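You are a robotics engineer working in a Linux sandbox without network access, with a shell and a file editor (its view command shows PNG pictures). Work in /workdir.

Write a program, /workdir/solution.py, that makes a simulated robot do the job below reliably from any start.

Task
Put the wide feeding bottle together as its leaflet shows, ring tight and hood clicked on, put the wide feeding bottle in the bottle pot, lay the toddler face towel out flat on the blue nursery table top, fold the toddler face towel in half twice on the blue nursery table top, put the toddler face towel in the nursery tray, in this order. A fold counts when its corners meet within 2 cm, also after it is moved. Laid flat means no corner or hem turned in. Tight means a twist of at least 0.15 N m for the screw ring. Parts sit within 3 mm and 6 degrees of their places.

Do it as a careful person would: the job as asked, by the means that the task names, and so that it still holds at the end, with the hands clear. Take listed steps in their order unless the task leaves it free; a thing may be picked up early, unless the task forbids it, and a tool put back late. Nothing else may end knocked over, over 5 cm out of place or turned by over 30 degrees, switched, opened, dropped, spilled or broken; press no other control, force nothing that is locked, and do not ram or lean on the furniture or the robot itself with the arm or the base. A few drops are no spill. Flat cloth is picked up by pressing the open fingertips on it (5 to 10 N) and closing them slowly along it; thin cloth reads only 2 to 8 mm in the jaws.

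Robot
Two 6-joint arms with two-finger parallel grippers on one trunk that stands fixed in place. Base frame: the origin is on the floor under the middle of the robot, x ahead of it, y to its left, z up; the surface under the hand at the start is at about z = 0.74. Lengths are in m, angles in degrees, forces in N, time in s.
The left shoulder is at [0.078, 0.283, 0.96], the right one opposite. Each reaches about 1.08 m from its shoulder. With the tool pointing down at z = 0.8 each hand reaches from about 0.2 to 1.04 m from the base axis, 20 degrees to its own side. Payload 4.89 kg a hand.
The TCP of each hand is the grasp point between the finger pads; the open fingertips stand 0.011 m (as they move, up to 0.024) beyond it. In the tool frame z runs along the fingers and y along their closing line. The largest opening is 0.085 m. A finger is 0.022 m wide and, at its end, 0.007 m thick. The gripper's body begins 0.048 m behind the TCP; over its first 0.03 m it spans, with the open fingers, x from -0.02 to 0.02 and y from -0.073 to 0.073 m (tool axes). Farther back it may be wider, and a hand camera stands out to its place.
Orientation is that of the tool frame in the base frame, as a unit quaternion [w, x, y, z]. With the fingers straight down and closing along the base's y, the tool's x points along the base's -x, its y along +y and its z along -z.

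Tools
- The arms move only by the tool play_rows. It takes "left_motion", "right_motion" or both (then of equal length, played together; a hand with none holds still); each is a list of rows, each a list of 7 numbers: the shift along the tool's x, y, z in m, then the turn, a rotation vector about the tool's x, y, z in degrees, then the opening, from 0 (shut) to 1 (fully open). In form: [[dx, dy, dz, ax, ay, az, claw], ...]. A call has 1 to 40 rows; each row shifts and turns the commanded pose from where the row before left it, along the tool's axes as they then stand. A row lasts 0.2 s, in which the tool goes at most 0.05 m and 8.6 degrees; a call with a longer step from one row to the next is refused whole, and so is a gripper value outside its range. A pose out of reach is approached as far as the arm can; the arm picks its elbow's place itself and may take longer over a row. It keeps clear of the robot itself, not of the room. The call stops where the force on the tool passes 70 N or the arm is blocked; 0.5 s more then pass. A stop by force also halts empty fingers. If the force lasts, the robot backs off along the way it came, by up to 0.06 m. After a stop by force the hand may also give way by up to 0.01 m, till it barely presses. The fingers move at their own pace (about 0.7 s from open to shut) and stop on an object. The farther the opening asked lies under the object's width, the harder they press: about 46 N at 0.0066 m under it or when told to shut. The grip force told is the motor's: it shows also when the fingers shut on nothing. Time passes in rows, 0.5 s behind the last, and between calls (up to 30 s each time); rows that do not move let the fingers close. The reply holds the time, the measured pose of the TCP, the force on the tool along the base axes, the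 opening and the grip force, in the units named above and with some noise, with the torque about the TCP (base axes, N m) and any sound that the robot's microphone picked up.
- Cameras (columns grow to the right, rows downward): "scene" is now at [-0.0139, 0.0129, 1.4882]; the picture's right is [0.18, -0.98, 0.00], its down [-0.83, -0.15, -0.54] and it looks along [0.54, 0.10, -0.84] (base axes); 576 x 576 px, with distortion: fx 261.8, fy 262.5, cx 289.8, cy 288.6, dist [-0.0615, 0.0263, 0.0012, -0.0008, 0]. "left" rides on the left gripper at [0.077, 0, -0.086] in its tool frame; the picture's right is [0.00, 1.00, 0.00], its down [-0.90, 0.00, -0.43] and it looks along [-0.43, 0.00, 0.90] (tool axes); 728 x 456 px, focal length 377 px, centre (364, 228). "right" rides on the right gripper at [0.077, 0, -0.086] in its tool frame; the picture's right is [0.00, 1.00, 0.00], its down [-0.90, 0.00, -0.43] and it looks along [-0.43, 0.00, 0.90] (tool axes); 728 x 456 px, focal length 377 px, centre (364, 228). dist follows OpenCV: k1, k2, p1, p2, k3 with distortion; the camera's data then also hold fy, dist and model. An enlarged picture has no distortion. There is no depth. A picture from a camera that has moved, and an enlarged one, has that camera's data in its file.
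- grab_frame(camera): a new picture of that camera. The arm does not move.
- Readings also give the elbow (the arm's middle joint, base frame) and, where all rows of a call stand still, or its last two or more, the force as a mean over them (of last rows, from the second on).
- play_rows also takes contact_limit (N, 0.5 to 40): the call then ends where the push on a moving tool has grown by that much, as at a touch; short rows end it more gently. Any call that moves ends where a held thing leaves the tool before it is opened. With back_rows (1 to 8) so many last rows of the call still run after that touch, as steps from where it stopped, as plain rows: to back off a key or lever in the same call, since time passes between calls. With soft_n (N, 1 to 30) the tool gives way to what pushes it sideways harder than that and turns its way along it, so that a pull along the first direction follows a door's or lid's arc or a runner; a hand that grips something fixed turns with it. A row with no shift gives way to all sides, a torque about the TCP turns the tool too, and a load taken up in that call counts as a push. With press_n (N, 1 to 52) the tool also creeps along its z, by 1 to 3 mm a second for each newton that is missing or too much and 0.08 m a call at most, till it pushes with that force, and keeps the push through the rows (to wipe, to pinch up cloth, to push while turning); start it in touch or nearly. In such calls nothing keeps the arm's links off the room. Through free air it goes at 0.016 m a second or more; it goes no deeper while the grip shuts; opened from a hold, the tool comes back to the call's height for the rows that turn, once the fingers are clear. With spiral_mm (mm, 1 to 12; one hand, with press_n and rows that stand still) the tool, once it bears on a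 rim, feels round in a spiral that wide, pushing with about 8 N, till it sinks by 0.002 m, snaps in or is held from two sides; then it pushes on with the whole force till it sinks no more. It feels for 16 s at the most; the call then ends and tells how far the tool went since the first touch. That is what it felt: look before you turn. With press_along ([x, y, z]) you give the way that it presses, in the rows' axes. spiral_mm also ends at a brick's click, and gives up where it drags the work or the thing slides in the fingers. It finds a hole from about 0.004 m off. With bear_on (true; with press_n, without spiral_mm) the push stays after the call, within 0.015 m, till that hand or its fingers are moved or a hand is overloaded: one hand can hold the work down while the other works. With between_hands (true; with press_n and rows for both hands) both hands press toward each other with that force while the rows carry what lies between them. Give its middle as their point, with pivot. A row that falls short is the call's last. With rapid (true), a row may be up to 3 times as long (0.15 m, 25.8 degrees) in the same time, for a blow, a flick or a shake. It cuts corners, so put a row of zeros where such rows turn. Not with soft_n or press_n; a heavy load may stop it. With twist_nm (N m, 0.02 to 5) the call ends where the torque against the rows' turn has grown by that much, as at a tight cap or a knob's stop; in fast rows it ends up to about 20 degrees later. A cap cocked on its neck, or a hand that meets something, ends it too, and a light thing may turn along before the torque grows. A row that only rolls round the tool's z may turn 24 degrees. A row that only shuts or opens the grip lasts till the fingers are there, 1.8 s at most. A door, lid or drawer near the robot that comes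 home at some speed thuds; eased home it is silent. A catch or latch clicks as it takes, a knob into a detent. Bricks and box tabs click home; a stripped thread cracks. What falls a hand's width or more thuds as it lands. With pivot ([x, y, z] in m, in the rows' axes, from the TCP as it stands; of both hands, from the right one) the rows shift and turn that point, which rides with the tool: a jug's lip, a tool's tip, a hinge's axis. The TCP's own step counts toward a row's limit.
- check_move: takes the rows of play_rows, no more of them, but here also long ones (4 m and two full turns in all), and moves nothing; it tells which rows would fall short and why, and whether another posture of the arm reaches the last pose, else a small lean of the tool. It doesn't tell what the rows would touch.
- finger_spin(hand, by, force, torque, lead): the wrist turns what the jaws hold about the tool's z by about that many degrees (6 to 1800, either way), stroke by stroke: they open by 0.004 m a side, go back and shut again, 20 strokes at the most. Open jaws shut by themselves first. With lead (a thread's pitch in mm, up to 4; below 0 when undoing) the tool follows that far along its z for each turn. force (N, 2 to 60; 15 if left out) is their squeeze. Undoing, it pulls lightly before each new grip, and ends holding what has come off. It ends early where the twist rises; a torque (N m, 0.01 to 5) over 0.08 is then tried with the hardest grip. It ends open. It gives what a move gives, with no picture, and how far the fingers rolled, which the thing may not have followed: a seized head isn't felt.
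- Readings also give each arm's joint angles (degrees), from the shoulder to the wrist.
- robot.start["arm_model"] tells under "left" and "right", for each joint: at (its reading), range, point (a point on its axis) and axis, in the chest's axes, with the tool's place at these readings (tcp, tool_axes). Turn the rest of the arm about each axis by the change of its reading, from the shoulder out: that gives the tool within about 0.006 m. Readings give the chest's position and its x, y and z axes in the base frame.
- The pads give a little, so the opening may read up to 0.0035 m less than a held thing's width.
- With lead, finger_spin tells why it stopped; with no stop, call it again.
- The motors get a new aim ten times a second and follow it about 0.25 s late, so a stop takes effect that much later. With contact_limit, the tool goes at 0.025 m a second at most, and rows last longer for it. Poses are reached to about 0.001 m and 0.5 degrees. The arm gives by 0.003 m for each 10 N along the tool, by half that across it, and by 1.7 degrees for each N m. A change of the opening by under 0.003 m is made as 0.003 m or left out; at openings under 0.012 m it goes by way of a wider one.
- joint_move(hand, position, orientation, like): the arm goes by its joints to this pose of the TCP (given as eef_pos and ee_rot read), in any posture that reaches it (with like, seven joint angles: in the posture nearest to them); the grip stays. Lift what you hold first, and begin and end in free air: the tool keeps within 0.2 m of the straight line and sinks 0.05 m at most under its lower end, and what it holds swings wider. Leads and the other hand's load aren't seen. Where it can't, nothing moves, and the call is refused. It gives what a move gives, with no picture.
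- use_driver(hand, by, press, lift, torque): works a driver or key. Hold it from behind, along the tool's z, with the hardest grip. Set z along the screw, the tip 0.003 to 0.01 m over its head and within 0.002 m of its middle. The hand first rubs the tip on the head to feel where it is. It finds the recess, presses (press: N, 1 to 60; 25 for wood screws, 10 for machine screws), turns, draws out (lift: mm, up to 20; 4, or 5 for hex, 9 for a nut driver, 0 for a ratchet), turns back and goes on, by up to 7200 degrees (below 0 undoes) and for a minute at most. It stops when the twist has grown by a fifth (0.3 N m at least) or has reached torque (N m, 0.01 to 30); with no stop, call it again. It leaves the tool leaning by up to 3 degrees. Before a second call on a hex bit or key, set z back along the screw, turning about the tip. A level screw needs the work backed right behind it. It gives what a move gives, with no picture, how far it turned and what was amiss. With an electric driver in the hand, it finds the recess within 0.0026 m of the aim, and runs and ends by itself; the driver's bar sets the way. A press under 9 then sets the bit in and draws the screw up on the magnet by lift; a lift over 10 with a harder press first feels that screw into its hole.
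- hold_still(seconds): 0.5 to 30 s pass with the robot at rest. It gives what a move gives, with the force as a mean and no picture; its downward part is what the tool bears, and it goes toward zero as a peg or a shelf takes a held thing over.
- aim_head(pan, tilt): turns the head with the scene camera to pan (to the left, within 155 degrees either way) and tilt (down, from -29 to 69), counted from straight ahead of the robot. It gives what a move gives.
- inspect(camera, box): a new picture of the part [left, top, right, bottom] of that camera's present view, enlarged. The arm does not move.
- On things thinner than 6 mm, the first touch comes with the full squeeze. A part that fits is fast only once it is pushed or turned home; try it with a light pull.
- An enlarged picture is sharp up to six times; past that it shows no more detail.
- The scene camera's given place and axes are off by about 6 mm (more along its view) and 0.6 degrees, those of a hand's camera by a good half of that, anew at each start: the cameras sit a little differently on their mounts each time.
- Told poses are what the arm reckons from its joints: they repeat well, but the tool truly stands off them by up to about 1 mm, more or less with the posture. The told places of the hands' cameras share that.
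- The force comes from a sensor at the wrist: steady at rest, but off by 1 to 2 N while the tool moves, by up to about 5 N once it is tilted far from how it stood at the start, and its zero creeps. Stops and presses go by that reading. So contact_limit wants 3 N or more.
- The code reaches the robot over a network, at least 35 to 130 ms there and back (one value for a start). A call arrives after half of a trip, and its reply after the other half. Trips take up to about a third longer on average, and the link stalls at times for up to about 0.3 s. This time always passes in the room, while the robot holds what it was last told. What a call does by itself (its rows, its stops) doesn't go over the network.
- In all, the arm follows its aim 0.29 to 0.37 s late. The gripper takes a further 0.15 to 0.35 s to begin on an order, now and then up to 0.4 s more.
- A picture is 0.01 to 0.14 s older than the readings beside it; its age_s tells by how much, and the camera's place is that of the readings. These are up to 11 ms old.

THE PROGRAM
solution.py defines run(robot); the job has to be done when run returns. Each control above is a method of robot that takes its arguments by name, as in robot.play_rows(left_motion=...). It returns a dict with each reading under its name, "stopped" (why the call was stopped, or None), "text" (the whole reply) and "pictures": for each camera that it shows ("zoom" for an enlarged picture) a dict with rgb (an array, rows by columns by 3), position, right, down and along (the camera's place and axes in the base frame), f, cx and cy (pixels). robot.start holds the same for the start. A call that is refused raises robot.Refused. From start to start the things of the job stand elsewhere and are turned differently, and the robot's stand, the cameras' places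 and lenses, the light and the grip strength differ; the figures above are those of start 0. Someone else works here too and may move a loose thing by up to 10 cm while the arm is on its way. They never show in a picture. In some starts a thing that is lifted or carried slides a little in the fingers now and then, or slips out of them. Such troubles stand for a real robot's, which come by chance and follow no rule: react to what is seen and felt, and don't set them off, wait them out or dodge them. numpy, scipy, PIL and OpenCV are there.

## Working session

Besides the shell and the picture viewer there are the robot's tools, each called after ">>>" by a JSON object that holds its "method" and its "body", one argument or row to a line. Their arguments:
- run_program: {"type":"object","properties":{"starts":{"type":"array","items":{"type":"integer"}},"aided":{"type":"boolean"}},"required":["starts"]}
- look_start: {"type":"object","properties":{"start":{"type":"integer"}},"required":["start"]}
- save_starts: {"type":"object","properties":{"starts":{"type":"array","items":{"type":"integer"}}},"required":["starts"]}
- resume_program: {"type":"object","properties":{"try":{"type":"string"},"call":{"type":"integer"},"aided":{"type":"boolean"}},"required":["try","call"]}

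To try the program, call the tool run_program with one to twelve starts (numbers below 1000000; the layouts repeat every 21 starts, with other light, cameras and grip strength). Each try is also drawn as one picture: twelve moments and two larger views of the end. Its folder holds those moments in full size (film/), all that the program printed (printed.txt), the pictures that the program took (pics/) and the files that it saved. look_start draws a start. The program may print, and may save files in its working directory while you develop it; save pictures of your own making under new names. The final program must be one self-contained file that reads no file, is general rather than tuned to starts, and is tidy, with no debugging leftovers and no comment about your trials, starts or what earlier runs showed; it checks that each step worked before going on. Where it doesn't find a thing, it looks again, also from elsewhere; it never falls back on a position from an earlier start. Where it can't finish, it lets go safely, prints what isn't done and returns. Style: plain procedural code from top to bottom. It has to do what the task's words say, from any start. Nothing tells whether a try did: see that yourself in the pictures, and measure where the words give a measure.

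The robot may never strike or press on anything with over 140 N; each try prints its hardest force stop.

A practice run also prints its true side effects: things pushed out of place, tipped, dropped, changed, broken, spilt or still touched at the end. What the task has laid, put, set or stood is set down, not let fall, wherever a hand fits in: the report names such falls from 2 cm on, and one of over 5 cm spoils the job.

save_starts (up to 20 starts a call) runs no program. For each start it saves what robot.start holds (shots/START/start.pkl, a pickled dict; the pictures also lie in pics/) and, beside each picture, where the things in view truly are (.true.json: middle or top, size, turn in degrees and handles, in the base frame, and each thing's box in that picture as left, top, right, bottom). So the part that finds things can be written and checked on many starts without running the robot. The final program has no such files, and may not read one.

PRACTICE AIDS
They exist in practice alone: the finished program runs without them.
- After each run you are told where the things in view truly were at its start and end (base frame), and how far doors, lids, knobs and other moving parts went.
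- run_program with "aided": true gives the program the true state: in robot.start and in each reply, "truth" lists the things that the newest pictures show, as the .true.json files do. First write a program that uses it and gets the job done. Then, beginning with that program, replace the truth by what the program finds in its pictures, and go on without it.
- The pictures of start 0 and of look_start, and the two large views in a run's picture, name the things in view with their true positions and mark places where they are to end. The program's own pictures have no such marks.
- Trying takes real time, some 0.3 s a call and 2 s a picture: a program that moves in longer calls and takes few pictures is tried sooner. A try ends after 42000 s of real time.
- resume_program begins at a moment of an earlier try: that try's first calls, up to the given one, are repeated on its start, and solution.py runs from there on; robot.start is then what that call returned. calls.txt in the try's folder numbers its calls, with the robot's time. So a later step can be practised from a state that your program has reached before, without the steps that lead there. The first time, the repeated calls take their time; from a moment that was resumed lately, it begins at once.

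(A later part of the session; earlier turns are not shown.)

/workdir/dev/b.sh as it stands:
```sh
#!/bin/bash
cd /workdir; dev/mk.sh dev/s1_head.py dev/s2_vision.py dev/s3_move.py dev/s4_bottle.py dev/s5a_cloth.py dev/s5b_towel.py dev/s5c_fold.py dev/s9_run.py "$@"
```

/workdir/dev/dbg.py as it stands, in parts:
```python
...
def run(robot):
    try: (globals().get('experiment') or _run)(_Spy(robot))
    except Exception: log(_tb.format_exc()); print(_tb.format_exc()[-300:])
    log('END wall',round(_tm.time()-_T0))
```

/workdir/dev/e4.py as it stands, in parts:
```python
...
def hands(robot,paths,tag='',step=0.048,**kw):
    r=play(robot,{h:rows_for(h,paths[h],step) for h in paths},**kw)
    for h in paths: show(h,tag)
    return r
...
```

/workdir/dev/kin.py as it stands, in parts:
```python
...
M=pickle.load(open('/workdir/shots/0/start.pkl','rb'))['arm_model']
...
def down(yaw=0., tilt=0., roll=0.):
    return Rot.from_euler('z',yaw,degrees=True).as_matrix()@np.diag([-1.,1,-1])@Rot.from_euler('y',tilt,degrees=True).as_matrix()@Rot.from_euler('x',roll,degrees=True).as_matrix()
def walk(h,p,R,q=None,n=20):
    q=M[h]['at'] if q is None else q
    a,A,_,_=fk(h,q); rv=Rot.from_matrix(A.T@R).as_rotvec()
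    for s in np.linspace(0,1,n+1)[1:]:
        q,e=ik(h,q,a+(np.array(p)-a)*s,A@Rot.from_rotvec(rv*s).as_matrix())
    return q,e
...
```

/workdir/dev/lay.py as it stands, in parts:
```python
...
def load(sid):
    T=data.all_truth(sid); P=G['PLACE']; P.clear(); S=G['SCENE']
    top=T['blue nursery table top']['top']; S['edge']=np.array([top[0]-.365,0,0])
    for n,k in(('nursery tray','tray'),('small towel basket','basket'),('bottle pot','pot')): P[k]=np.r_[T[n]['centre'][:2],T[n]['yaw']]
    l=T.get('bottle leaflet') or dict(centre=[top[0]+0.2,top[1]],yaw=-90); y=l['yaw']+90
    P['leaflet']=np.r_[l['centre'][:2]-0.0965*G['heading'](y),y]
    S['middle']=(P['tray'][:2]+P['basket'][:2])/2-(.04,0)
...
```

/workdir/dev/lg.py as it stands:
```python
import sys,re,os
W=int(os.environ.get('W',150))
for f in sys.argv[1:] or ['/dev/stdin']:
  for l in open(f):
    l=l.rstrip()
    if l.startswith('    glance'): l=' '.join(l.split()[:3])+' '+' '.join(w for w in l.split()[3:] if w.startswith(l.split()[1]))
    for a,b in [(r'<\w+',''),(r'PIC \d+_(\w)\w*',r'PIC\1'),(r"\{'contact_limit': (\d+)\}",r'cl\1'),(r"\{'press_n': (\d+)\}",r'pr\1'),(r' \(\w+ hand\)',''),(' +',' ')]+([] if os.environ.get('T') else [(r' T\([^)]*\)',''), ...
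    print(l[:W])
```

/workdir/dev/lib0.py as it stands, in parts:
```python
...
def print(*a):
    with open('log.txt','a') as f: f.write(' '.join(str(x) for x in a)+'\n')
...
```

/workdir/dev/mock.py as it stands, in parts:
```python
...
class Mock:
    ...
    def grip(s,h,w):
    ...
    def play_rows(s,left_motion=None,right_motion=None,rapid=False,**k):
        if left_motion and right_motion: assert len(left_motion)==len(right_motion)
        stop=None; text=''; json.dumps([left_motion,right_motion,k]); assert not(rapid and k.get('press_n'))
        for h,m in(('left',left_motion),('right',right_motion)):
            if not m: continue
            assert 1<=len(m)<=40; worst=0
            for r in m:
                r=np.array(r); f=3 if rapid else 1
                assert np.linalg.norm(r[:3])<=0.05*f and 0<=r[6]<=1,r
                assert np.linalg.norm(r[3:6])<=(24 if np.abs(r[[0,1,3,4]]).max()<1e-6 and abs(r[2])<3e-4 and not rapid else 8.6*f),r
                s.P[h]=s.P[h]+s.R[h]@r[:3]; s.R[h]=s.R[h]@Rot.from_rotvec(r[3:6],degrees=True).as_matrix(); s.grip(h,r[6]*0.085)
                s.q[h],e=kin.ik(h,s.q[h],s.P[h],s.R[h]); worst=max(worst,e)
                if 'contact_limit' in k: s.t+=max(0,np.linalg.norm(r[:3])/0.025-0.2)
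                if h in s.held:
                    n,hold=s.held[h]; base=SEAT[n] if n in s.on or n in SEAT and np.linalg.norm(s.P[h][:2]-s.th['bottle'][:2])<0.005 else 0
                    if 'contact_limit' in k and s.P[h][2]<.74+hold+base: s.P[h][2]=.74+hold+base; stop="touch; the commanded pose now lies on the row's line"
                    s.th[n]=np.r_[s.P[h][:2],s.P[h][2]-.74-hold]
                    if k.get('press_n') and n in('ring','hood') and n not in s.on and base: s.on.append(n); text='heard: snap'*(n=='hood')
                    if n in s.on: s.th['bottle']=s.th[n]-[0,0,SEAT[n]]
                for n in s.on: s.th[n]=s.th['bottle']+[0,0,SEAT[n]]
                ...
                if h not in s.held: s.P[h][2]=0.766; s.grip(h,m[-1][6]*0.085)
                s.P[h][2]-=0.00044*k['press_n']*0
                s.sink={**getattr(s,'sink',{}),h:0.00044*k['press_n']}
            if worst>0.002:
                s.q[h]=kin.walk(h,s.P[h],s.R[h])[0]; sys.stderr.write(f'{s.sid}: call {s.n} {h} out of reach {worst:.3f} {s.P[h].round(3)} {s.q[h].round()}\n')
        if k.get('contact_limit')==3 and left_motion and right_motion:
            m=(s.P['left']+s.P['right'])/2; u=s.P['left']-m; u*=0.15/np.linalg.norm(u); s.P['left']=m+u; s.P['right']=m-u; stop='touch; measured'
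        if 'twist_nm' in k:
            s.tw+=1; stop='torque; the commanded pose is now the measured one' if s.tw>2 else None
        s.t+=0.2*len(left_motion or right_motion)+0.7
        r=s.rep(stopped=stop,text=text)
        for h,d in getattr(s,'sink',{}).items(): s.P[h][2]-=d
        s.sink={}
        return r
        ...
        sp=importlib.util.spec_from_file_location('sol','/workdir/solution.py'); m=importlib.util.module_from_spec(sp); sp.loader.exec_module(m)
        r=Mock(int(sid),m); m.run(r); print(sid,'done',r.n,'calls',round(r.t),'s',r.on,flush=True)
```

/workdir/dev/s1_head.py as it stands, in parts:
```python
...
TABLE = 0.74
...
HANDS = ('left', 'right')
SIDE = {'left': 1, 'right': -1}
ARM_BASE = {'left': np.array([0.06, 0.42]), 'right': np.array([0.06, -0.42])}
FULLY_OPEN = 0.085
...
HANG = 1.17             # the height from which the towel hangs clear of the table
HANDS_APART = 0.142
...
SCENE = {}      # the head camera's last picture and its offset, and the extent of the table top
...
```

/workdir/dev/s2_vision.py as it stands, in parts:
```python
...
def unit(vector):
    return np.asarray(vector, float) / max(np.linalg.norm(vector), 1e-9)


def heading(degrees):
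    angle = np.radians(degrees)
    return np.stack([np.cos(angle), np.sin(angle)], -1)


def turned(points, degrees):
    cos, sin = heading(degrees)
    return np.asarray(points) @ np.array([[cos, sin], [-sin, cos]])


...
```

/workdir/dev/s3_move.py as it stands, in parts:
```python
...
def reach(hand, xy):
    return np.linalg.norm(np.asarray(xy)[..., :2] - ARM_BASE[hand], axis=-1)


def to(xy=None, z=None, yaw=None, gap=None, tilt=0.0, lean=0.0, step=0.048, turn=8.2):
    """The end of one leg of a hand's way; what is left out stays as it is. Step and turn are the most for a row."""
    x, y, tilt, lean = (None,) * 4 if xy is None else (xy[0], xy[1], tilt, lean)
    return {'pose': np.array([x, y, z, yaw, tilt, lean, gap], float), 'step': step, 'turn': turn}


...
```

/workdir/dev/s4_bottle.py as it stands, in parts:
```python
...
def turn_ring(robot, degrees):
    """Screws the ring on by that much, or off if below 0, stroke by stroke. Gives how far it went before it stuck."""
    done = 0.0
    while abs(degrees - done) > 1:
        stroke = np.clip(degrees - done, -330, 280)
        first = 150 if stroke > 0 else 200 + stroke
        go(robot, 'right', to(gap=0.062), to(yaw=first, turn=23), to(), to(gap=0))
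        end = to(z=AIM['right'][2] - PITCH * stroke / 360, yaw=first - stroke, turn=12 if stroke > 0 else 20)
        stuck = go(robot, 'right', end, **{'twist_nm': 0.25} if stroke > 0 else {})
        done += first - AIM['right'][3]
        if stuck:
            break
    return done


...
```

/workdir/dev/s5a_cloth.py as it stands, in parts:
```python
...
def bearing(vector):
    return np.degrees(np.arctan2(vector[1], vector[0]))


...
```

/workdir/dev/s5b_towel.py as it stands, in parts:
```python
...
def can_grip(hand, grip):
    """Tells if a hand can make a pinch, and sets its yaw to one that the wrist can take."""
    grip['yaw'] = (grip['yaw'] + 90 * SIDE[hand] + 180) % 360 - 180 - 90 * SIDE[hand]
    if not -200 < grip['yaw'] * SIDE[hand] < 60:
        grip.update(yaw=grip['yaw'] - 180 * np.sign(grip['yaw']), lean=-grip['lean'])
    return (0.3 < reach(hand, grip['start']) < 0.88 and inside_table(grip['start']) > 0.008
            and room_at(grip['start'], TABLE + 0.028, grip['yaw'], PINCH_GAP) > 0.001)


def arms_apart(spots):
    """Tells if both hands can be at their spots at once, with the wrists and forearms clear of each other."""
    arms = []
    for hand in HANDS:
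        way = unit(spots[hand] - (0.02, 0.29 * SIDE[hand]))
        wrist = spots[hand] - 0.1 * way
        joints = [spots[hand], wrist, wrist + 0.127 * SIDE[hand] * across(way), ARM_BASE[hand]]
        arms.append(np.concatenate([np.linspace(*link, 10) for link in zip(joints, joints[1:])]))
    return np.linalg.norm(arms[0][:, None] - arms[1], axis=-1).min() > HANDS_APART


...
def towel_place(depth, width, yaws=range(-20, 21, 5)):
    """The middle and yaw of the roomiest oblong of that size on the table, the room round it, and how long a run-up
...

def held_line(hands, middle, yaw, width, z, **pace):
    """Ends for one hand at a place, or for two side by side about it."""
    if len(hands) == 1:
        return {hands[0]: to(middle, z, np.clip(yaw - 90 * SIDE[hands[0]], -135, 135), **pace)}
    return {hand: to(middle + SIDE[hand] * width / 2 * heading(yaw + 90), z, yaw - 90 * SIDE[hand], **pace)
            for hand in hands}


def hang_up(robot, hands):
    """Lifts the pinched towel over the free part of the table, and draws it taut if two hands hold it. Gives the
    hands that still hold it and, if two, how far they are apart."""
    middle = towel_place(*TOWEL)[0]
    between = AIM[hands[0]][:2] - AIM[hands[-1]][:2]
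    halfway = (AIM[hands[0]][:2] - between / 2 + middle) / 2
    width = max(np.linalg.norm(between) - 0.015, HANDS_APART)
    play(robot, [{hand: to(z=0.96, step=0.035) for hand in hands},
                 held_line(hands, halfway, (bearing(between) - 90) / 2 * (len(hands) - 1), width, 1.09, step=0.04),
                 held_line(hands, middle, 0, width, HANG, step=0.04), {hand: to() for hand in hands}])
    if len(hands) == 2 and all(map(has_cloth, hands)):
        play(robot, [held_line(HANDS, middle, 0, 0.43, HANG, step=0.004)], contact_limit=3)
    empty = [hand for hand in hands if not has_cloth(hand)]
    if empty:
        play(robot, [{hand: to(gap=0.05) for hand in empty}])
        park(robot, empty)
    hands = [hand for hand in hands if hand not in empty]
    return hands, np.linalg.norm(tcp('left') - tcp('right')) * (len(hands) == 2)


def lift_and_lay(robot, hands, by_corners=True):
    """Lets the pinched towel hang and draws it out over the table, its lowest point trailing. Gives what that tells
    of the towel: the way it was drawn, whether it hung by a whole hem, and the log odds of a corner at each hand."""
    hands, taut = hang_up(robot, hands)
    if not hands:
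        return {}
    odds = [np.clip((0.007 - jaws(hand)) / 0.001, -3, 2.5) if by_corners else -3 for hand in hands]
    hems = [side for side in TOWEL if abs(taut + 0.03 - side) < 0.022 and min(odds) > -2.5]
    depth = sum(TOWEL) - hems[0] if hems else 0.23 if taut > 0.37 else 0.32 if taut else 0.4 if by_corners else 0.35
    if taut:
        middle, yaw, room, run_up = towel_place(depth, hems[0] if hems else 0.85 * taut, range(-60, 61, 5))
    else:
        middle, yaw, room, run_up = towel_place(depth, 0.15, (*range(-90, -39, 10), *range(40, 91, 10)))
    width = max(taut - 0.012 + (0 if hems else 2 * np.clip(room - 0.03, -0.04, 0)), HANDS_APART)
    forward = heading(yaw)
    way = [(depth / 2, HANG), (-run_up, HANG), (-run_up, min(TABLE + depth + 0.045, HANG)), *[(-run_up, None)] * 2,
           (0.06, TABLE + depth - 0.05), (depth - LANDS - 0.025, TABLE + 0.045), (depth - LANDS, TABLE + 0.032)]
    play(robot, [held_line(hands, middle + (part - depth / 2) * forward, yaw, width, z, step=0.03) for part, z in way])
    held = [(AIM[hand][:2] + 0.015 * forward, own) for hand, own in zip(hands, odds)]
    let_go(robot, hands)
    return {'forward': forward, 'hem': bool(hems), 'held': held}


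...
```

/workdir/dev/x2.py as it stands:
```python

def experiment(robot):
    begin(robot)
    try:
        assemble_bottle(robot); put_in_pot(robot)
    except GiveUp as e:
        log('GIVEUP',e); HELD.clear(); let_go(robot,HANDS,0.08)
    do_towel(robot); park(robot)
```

View /tmp/a.png

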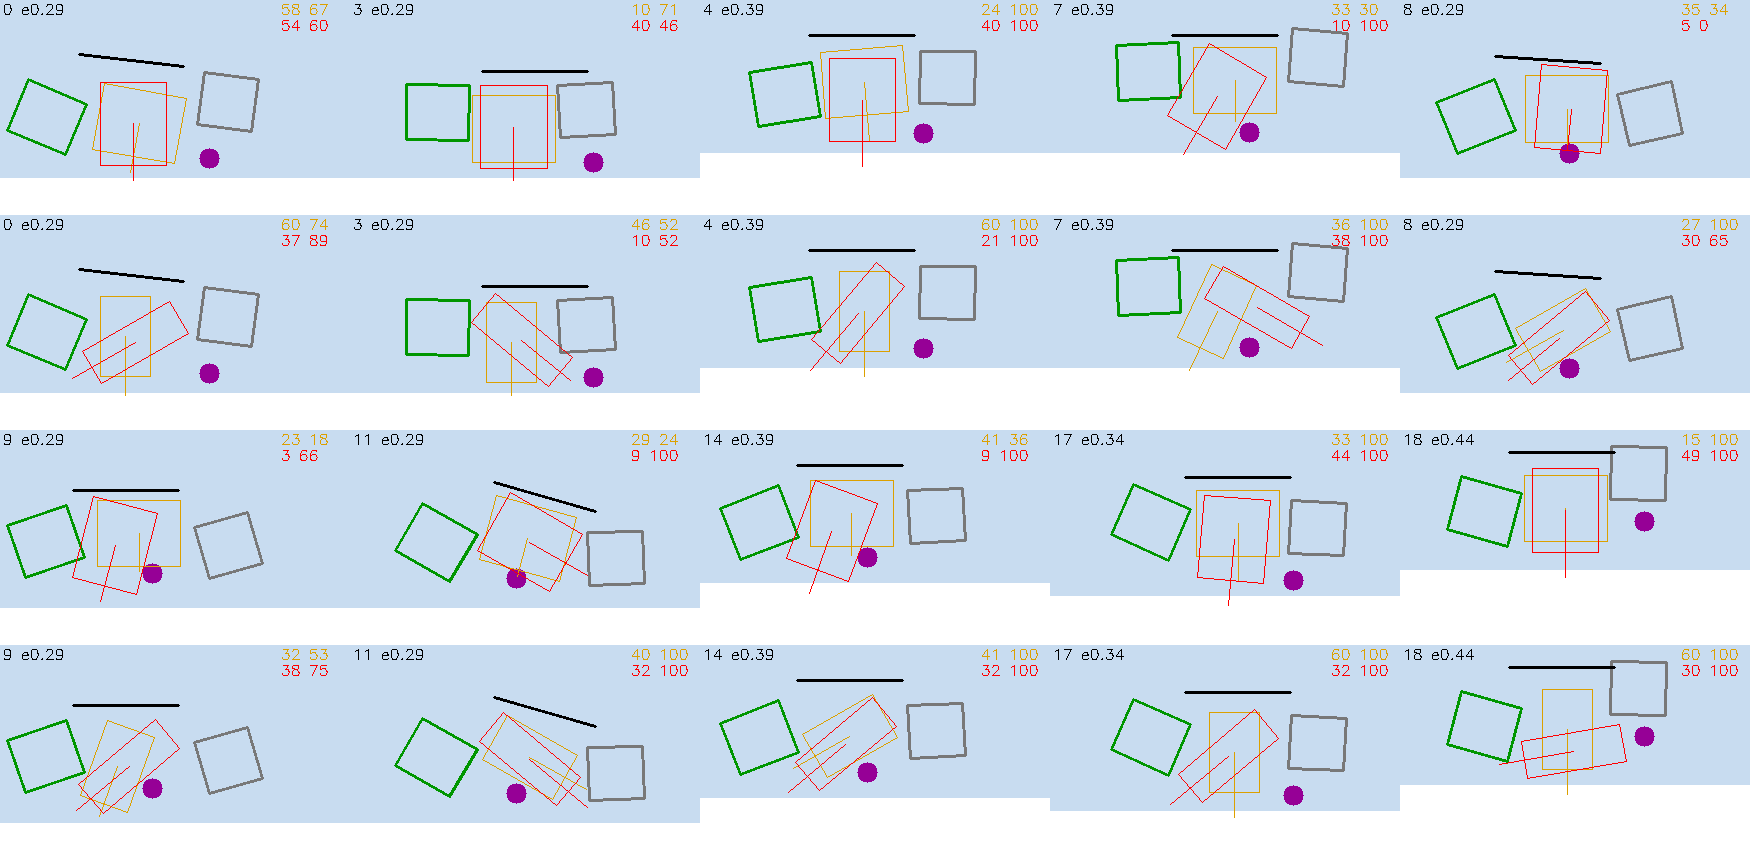

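```bash
cd /workdir; python3 - <<'E'
p='dev/s5b_towel.py'; s=open(p).read()
s=s.replace("""    if taut:
        middle, yaw, room, run_up = towel_place(depth, hems[0] if hems else 0.85 * taut, range(-60, 61, 5))
""","""    if taut:
        yaws = [yaw for yaw in range(-60, 61, 5) if yaw == 0 or arms_apart(
            {hand: SCENE['middle'] + turned((-0.25, SIDE[hand] * min(taut - 0.012, 0.28) / 2), yaw) for hand in HANDS})]
        middle, yaw, room, run_up = towel_place(depth, hems[0] if hems else 0.85 * taut, yaws)
""")
s=s.replace("width = max(taut - 0.012 + (0 if hems else 2 * np.clip(room - 0.03, -0.04, 0)), HANDS_APART)",
"width = max(taut - 0.012 + (2 * np.clip(room - 0.05, -0.05, 0) if taut > 0.33 else 0), HANDS_APART)")
open(p,'w').write(s)
p='dev/mock.py'; s=open(p).read()
s=s.replace("r=Mock(int(sid),m); m.run(r)","m.camera_shift=lambda *a:np.zeros(3); r=Mock(int(sid),m); m.run(r)")
s=s.replace("""            s.tw+=1; stop='torque; the commanded pose is now the measured one' if s.tw>2 else None""","""            s.tw+=1; stop='torque; the commanded pose is now the measured one' if s.tw in(1,3) else None""")
open(p,'w').write(s)
E
dev/b.sh dev/dbg.py dev/x2.py; (timeout 280 python3 dev/mock.py 0 3 18 &  timeout 280 python3 dev/mock.py 8 11 7; wait) 2>&1 | cut -c1-200 | tail -30; W=170 python3 dev/lg.py /tmp/mock/0/log.txt | tail -75 | grep -v "survey\|PIC"
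```

```text
8 done 250 calls 679 s ['sleeve', 'vent', 'teat', 'ring', 'hood']
18: call 91 right out of reach 0.003 [ 0.55 -0.05  1.04] [ 24.  16.   0.  87. 103.  90. 175.]
11: call 71 right out of reach 0.003 [ 0.55 -0.05  1.04] [ 24.  16.   0.  87. 103.  90. 175.]
18: call 92 right out of reach 0.864 [ 0.55 -0.05  1.04] [ 24.  16.   0.  87. 103.  90.  24.]
18: call 93 right out of reach 0.003 [ 0.55  -0.05   1.042] [ 24.  16.   0.  87. 102.  90. 175.]
11: call 72 right out of reach 0.864 [ 0.55 -0.05  1.04] [ 24.  16.   0.  87. 103.  90.  24.]
11: call 73 right out of reach 0.003 [ 0.55  -0.05   1.042] [ 24.  16.   0.  87. 102.  90. 175.]
18: call 94 right out of reach 0.051 [ 0.55  -0.05   1.041] [ 24.  16.   0.  87. 103.  90. 175.]
11: call 74 right out of reach 0.051 [ 0.55  -0.05   1.041] [ 24.  16.   0.  87. 103.  90. 175.]
18: call 95 right out of reach 0.521 [ 0.55  -0.05   1.041] [ 24.  16.   0.  87. 103.  90. -86.]
11: call 75 right out of reach 0.521 [ 0.55  -0.05   1.041] [ 24.  16.   0.  87. 103.  90. -86.]
18: call 135 right out of reach 0.074 [0.715 0.037 1.17 ] [ 25.  59.   0.   2.  54.  90. -65.]
18: call 136 right out of reach 1.012 [ 0.587 -0.032  0.887] [ 25.  29.   0.  92. 121.  90.  25.]
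18 done 169 calls 404 s ['sleeve', 'vent', 'teat', 'ring', 'hood']
line 1357, in do_towel
    folded = fold_lengthwise(robot, spread_towel(robot, attempt))
                                    ~~~~~~~~~~~~^^^^^^^^^^^^^^^^
  File "/workdir/solution.py", line 1249, in spread_towel
    raise GiveUp('the towel does not lie flat')
sol.GiveUp: the towel does not lie flat

11 done 245 calls 680 s ['sleeve', 'vent', 'teat', 'ring', 'hood']
7: call 79 right out of reach 0.003 [ 0.55 -0.05  1.04] [ 24.  16.   0.  87. 103.  90. 175.]
7: call 80 right out of reach 0.864 [ 0.55 -0.05  1.04] [ 24.  16.   0.  87. 103.  90.  24.]
7: call 81 right out of reach 0.003 [ 0.55  -0.05   1.042] [ 24.  16.   0.  87. 102.  90. 175.]
7: call 82 right out of reach 0.051 [ 0.55  -0.05   1.041] [ 24.  16.   0.  87. 103.  90. 175.]
7: call 83 right out of reach 0.521 [ 0.55  -0.05   1.041] [ 24.  16.   0.  87. 103.  90. -86.]
7: call 115 left out of reach 1.015 [0.634 0.002 0.87 ] [ 25.  37.   0.  82. 119.  90.  25.]
7: call 125 left out of reach 1.018 [ 0.674 -0.05   0.826] [ 27.  47.   0.  70. 117.  90.  -3.]
7 done 158 calls 375 s ['sleeve', 'vent', 'teat', 'ring', 'hood']
#153 255s hover:1038 L(518.3,115.9,820) o65.0 F0
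 corner_below d(0.5,-0.4) 84
#155 257s pinch:1049 L(518.9,115.5,780) o65.0 F0
#156 261s pinch:1055 L(538.4,93.4,766) o5.0 F0 pr7
#157 262s pinch:1056 L(538.4,93.4,778) o5.0 F0
#158 266s hang_up:1107 L(520.5,142.5,1170) o5.0 F0
 hang_up ['left'] 0.000
 towel_place 0.400x0.150 at (513,159) yaw -60 room 41 run 100
#159 275s lift_and_lay:1139 L(587,29.5,785) o5.0 F0
#160 276s lift_and_lay:1139 L(599.5,7.8,772) o5.0 F0
#161 278s let_go:1061 L(599.5,7.8,925) o50.0 F0
#162 280s park:364 L(450,520,1060) o50.0 F0
 look_at_towel area 0.0872 (251,-350|91|2.5) (503,-420|91|2.5) (592,-104|89|2.8) (340,-33|90|2.6)
#165 283s hover:1035 L(575.3,-77.7,940) o65.0 F0 R(496,-439.4,940) o65.0 F0
#166 285s hover:1038 L(575.3,-117.7,820) o65.0 F0 R(496,-399.4,820) o65.0 F0
 corner_below d(1.6,-0.5) 90
 corner_below d(1.5,0) 91
#169 287s hover:1035 L(346.7,-13.4,940) o65.0 F0 R(267.4,-375.7,940) o65.0 F0
#170 289s hover:1038 L(346.7,-53.4,820) o65.0 F0 R(267.4,-335.7,820) o65.0 F0
 corner_below d(1.1,-0.5) 89
 corner_below d(0.1,0.1) 91
#173 291s pinch:1049 L(347.8,-53.8,773) o65.0 F0 R(267.6,-335.6,773) o65.0 F0
#174 295s pinch:1055 L(376.2,-61.8,766) o5.0 F0 R(296,-343.5,766) o5.0 F0 pr7
#175 296s pinch:1056 L(376.2,-61.8,778) o5.0 F0 R(296,-343.5,778) o5.0 F0
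#176 300s swing_over:1277 L(563.9,-114.6,774) o5.0 F0 R(484.5,-395.8,774) o5.0 F0
#177 303s let_go:1061 L(563.9,-114.6,925) o50.0 F0 R(484.5,-395.8,925) o50.0 F0
#178 305s park:364 L(450,520,1060) o50.0 F0 R(450,-520,1060) o50.0 F0
 look_at_towel area 0.0409 (376,-384|88|2.2) (501,-419|89|2.1) (590,-103|90|1.9) (465,-68|90|2.1) (447,-135|113|0.2) (429,-197|106|0.1)
#181 308s hover:1035 R(448,-392.3,940) o65.0 F0
#182 309s hover:1038 R(448,-392.3,830) o65.0 F0
 corner_below d(2.9,0) 91
#184 311s hover:1035 R(531.7,-98.7,940) o65.0 F0
#185 313s hover:1038 R(531.7,-98.7,830) o65.0 F0
 corner_below d(-0,-0.5) 92
#187 315s pinch:1049 R(531.6,-99.2,778) o65.0 F0
#188 319s pinch:1055 R(523.6,-127.6,766) o5.0 F0 pr7
#189 321s pinch:1056 R(523.6,-127.6,778) o5.0 F0
#191 326s swing_over:1277 R(454.6,-379.3,782) o5.0 F0
#192 328s let_go:1061 R(454.6,-379.3,925) o50.0 F0
#193 331s park:364 R(450,-520,1060) o50.0 F0
 look_at_towel area 0.0211 (374,-381|91|0.8) (498,-416|91|0.8) (542,-261|90|0.8) (418,-225|90|0.8)
#196 333s hover:1035 R(476.6,-254.2,940) o65.0 F0
#197 334s hover:1038 R(476.6,-254.2,830) o65.0 F0
#199 336s pinch:1049 R(476.6,-254.2,785) o65.0 F0
#200 340s pinch:1055 R(468.5,-282.6,766) o5.0 F0 pr7
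#201 342s pinch:1056 R(468.5,-282.6,778) o5.0 F0
#203 346s put_in_tray:1346 R(580.7,-308.4,948.4) o5.0 F0
#205 350s put_in_tray:1349 R(600.8,-156.3,786) o5.0 F0
#206 352s let_go:1061 R(600.8,-156.3,925) o50.0 F0
#207 354s park:364 R(450,-520,1060) o50.0 F0
 look_at_towel area 0.0210 (498,-268|90|0.8) (621,-303|90|0.9) (665,-148|90|0.9) (542,-113|90|0.8)
END wall 13
```

```bash
cd /workdir; cat > /tmp/t2.py <<'E'
import sys; sys.path.insert(0,'/workdir/dev')
import kin,numpy as np,pickle,glob
print(kin.M['right']['range'])
for h,p in(('right',[.55,-.05,1.04]),('left',[.55,.05,.8]),('left',[.7,-.1,.8]),('left',[.35,.3,.8]),('left',[.35,0,.8])):
    print(h,p,[round(kin.walk(h,p,kin.down(y))[0][6]) for y in(-90,0,90)])
for f in sorted(glob.glob('runs/019_start3/*.pkl'))[:2]:
    x=pickle.load(open(f,'rb')); print(x[2]['AIM']['right'][3],x[2]['R']['right_joint angles'])
E
python3 /tmp/t2.py; grep -h "^#11[3-6] " /tmp/mock/7/log.txt | cut -c1-150
```

```text
[[-170.0, 170.0], [-95.0, 112.0], [0.0, 0.0], [2.0, 164.0], [-66.0, 273.0], [-170.0, 170.0], [-175.0, 175.0]]
right [0.55, -0.05, 1.04] [114, 24, -66]
left [0.55, 0.05, 0.8] [-66, 24, 114]
left [0.7, -0.1, 0.8] [-60, 30, 120]
left [0.35, 0.3, 0.8] [-93, -3, 87]
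left [0.35, 0, 0.8] [-50, 40, 130]
200.0 [24.4, 16.1, 0.0, 86.0, 102.1, 90.0, -175.2]
-100.0 [24.5, 16.0, 0.0, 87.4, 103.6, 90.1, 124.5]
#113 173s reseat_ring:792<tighten_ring<experiment R(550,-50,1040.6) o49.0 F(0,0,0)  
#114 175s reseat_ring:793<tighten_ring<experiment R(550,-50,1040.6) o49.0 F(0,0,0) T(0,0,0) {'press_n': 4} 
#115 177s turn_ring:778<tighten_ring<experiment R(550,-50,1038.8) o49.0 F(0,0,0)  
#116 183s turn_ring:780<tighten_ring<experiment R(550,-50,1036.5) o49.0 F(0,0,0) T(0,0,0) {'twist_nm': 0.25} 
```

```bash
cd /workdir; python3 - <<'E'
p='dev/s5b_towel.py'; s=open(p).read()
s=s.replace("""    if not -200 < grip['yaw'] * SIDE[hand] < 60:
""","""    if grip['yaw'] * SIDE[hand] > 60 or abs(grip['yaw'] - bearing(grip['start'] - SHOULDER[hand])) > 168:
""")
s=s.replace("way = unit(spots[hand] - (0.02, 0.29 * SIDE[hand]))","way = unit(spots[hand] - SHOULDER[hand])")
a=s.index('def held_line'); b=s.index('def hang_up')
s=s[:a]+'''def held_line(hands, middle, yaw, width, z, **pace):
    """Ends for one hand at a place, or for two side by side about it, no higher than the arms reach there."""
    spots = {hand: middle + SIDE[hand] * (len(hands) - 1) * width / 2 * heading(yaw + 90) for hand in hands}
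    z = min([z] + [0.95 + 2 * max(0.875 - reach(hand, spot), 0) for hand, spot in spots.items()])
    return {hand: to(spot, z, np.clip(yaw - 90 * SIDE[hand], -150, 150), **pace) for hand, spot in spots.items()}


'''+s[b:]
s=s.replace("""    way = [(depth / 2, HANG), (-run_up, HANG), (-run_up, min(TABLE + depth + 0.045, HANG)), *[(-run_up, None)] * 2,
""","""    way = [(depth / 2, HANG), (-run_up, HANG), *[(-run_up, min(TABLE + depth + 0.045, HANG))] * 3,
""")
open(p,'w').write(s)
p='dev/s1_head.py'; s=open(p).read()
s=s.replace("ARM_BASE = {","SHOULDER = {'left': np.array([0.02, 0.29]), 'right': np.array([0.02, -0.29])}\nARM_BASE = {")
open(p,'w').write(s)
p='dev/s4_bottle.py'; s=open(p).read()
s=s.replace("first = 150 if stroke > 0 else 200 + stroke","first = 150 if stroke > 0 else 190 + stroke")
open(p,'w').write(s)
E
dev/b.sh dev/dbg.py dev/x2.py; (timeout 280 python3 dev/mock.py 4 18 &  timeout 280 python3 dev/mock.py 7 13; wait) 2>&1 | cut -c1-200 | tail -30
```

```text
7: call 115 left out of reach 0.319 [ 0.634 -0.018  0.891] [ 27.  37.   0.  78. 115.  90.  27.]
7: call 125 left out of reach 0.234 [ 0.671 -0.055  0.82 ] [ 28.  48.   0.  70. 118.  90.  -2.]
4 done 168 calls 401 s ['sleeve', 'vent', 'teat', 'ring', 'hood']
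7 done 158 calls 375 s ['sleeve', 'vent', 'teat', 'ring', 'hood']
13: call 125 right out of reach 0.025 [ 0.237 -0.39   0.82 ] [ -39.  -54.    0.  164.  112.   90. -123.]
18: call 137 right out of reach 0.154 [0.587 0.065 0.988] [ 32.  32.   0.  72. 104.  90.  32.]
18 done 170 calls 406 s ['sleeve', 'vent', 'teat', 'ring', 'hood']
line 1357, in do_towel
    folded = fold_lengthwise(robot, spread_towel(robot, attempt))
                                    ~~~~~~~~~~~~^^^^^^^^^^^^^^^^
  File "/workdir/solution.py", line 1249, in spread_towel
    raise GiveUp('the towel does not lie flat')
sol.GiveUp: the towel does not lie flat

13 done 264 calls 713 s ['sleeve', 'vent', 'teat', 'ring', 'hood']
```

```bash
cd /workdir; sed -i "s/s.q\[h\],e=kin.ik(h,s.q\[h\],s.P\[h\],s.R\[h\]); worst=max(worst,e)/s.q[h],e=kin.ik(h,s.q[h],s.P[h],s.R[h]); bad=bad if worst>0.002 else (s.P[h].round(3),s.q[h].round()); worst=max(worst,e)/; s/assert 1<=len(m)<=40; worst=0/assert 1<=len(m)<=40; worst=0; bad=0/; s/{s.P\[h\].round(3)} {s.q\[h\].round()}\\\\n/{bad}\\\\n/" dev/mock.py; (timeout 280 python3 dev/mock.py 18 &  timeout 280 python3 dev/mock.py 7; wait) 2>&1 | cut -c1-200 | tail -30
```

```text
7: call 115 left out of reach 0.319 (array([ 0.634, -0.248,  1.005]), array([41., 72.,  0.,  2., 67., 90., 41.]))
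7: call 125 left out of reach 0.234 (array([ 0.506, -0.341,  0.99 ]), array([51., 71.,  0.,  2., 71., 90., 21.]))
18: call 137 right out of reach 0.154 (array([0.587, 0.298, 0.967]), array([45., 73.,  0.,  2., 72., 90., 45.]))
7 done 158 calls 375 s ['sleeve', 'vent', 'teat', 'ring', 'hood']
18 done 170 calls 406 s ['sleeve', 'vent', 'teat', 'ring', 'hood']
```

```bash
cd /workdir; W=150 python3 dev/lg.py /tmp/mock/7/log.txt | sed -n '/pull_from_heap/,$p' | grep -v "survey\|PIC" | head -30
```

```text
#151 245s pull_from_heap:1156 L(637.8,338.4,780) o65.0 F0 cl5
#153 246s pinch:1050 L(637.8,338.4,780) o65.0 F0
#154 250s pinch:1056 L(637.8,338.4,766) o5.0 F0 pr7
#155 252s pinch:1057 L(637.8,338.4,778) o5.0 F0
#156 257s hang_up:1107 L(674.5,-34,1170) o5.0 F0
 hang_up ['left'] 0.000
 towel_place 0.350x0.150 at (635,-42) yaw 90 room 43 run 100
#157 266s lift_and_lay:1139 L(634.5,-17.6,891.2) o5.0 F0
#158 268s lift_and_lay:1139 L(634.5,107,772) o5.0 F0
#159 270s let_go:1062 L(634.5,107,925) o50.0 F0
#160 271s park:365 L(450,520,1060) o50.0 F0
 look_at_towel area 0.0219 (476,136|106|-0.1) (546,-1|74|0.6) (663,107|94|0.7) (575,225|85|1.0)
 best_corners l(476,136)
#163 274s hover:1036 L(495.7,125.8,940) o65.0 F0
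#164 275s hover:1039 L(495.7,125.8,820) o65.0 F0
 corner_below d(0.3,1.6) 107
#166 277s pinch:1050 L(496,127.3,780) o65.0 F0
#167 281s pinch:1056 L(522.4,140.5,766) o5.0 F0 pr7
#168 283s pinch:1057 L(522.4,140.5,778) o5.0 F0
#169 287s hang_up:1107 L(674.5,-34,1170) o5.0 F0
 hang_up ['left'] 0.000
 towel_place 0.400x0.150 at (619,-146) yaw 60 room 33 run 100
#170 295s lift_and_lay:1139 L(670.8,-55.5,820.2) o5.0 F0
#171 297s lift_and_lay:1139 L(705.5,4.7,772) o5.0 F0
#172 299s let_go:1062 L(705.5,4.7,925) o50.0 F0
#173 301s park:365 L(450,520,1060) o50.0 F0
 look_at_towel area 0.0872 (291,-301|89|2.6) (528,-416|90|2.6) (672,-120|93|2.4) (437,-6|90|2.5)
#176 303s hover:1036 L(652.5,-91.1,940) o65.0 F0 R(524.5,-434.2,940) o65.0 F0
#177 305s hover:1039 L(652.5,-131.1,820) o65.0 F0 R(524.5,-394.2,820) o65.0 F0
 corner_below d(0.2,0.9) 89
```

```bash
cd /workdir; python3 - <<'E'
p='dev/s5b_towel.py'; s=open(p).read()
s=s.replace("towel_place(depth, 0.15, (*range(-90, -39, 10), *range(40, 91, 10)))","towel_place(depth, 0.15, -SIDE[hands[0]] * np.arange(30, 91, 10))")
open(p,'w').write(s)
E
dev/b.sh dev/dbg.py dev/x2.py; (timeout 280 python3 dev/mock.py 18 1 &  timeout 280 python3 dev/mock.py 7 14; wait) 2>&1 | cut -c1-200 | tail -30
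```

```text
18: call 142 left out of reach 0.023 (array([0.243, 0.43 , 0.82 ]), array([ -50.,  -51.,    0.,  164.,  114.,   90., -122.]))
18: call 148 left out of reach 0.086 (array([0.284, 0.443, 0.803]), array([ -43.,  -23.,    0.,  164.,  142.,   90., -114.]))
18: call 149 left out of reach 0.086 (array([0.256, 0.434, 0.774]), array([ -47.,  -24.,    0.,  164.,  147.,   90., -119.]))
18: call 155 left out of reach 0.027 (array([0.286, 0.451, 0.788]), array([-51., -18.,   0., 164., 144.,  85., -32.]))
18: call 156 left out of reach 0.027 (array([0.286, 0.451, 0.778]), array([-51., -13.,   0., 164., 150.,  85., -32.]))
18: call 157 left out of reach 0.029 (array([0.296, 0.423, 0.77 ]), array([-42.,  -8.,   0., 164., 156.,  85., -24.]))
18: call 158 left out of reach 0.002 (array([0.299, 0.413, 0.79 ]), array([-38., -15.,   0., 164., 148.,  86., -20.]))
18 done 170 calls 406 s ['sleeve', 'vent', 'teat', 'ring', 'hood']
1: call 135 right out of reach 0.004 (array([ 0.288, -0.336,  0.773]), array([-13.,  -4.,   0., 164., 160.,  90., -78.]))
1: call 136 right out of reach 0.004 (array([ 0.288, -0.336,  0.773]), array([-13.,  -4.,   0., 164., 160.,  90., -78.]))
line 1357, in do_towel
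    folded = fold_lengthwise(robot, spread_towel(robot, attempt))
                                    ~~~~~~~~~~~~^^^^^^^^^^^^^^^^
  File "/workdir/solution.py", line 1249, in spread_towel
    raise GiveUp('the towel does not lie flat')
sol.GiveUp: the towel does not lie flat

7 done 256 calls 697 s ['sleeve', 'vent', 'teat', 'ring', 'hood']
14 done 162 calls 387 s ['sleeve', 'vent', 'teat', 'ring', 'hood']
line 1357, in do_towel
    folded = fold_lengthwise(robot, spread_towel(robot, attempt))
                                    ~~~~~~~~~~~~^^^^^^^^^^^^^^^^
  File "/workdir/solution.py", line 1249, in spread_towel
    raise GiveUp('the towel does not lie flat')
sol.GiveUp: the towel does not lie flat

1 done 292 calls 788 s ['sleeve', 'vent', 'teat', 'ring', 'hood']
```

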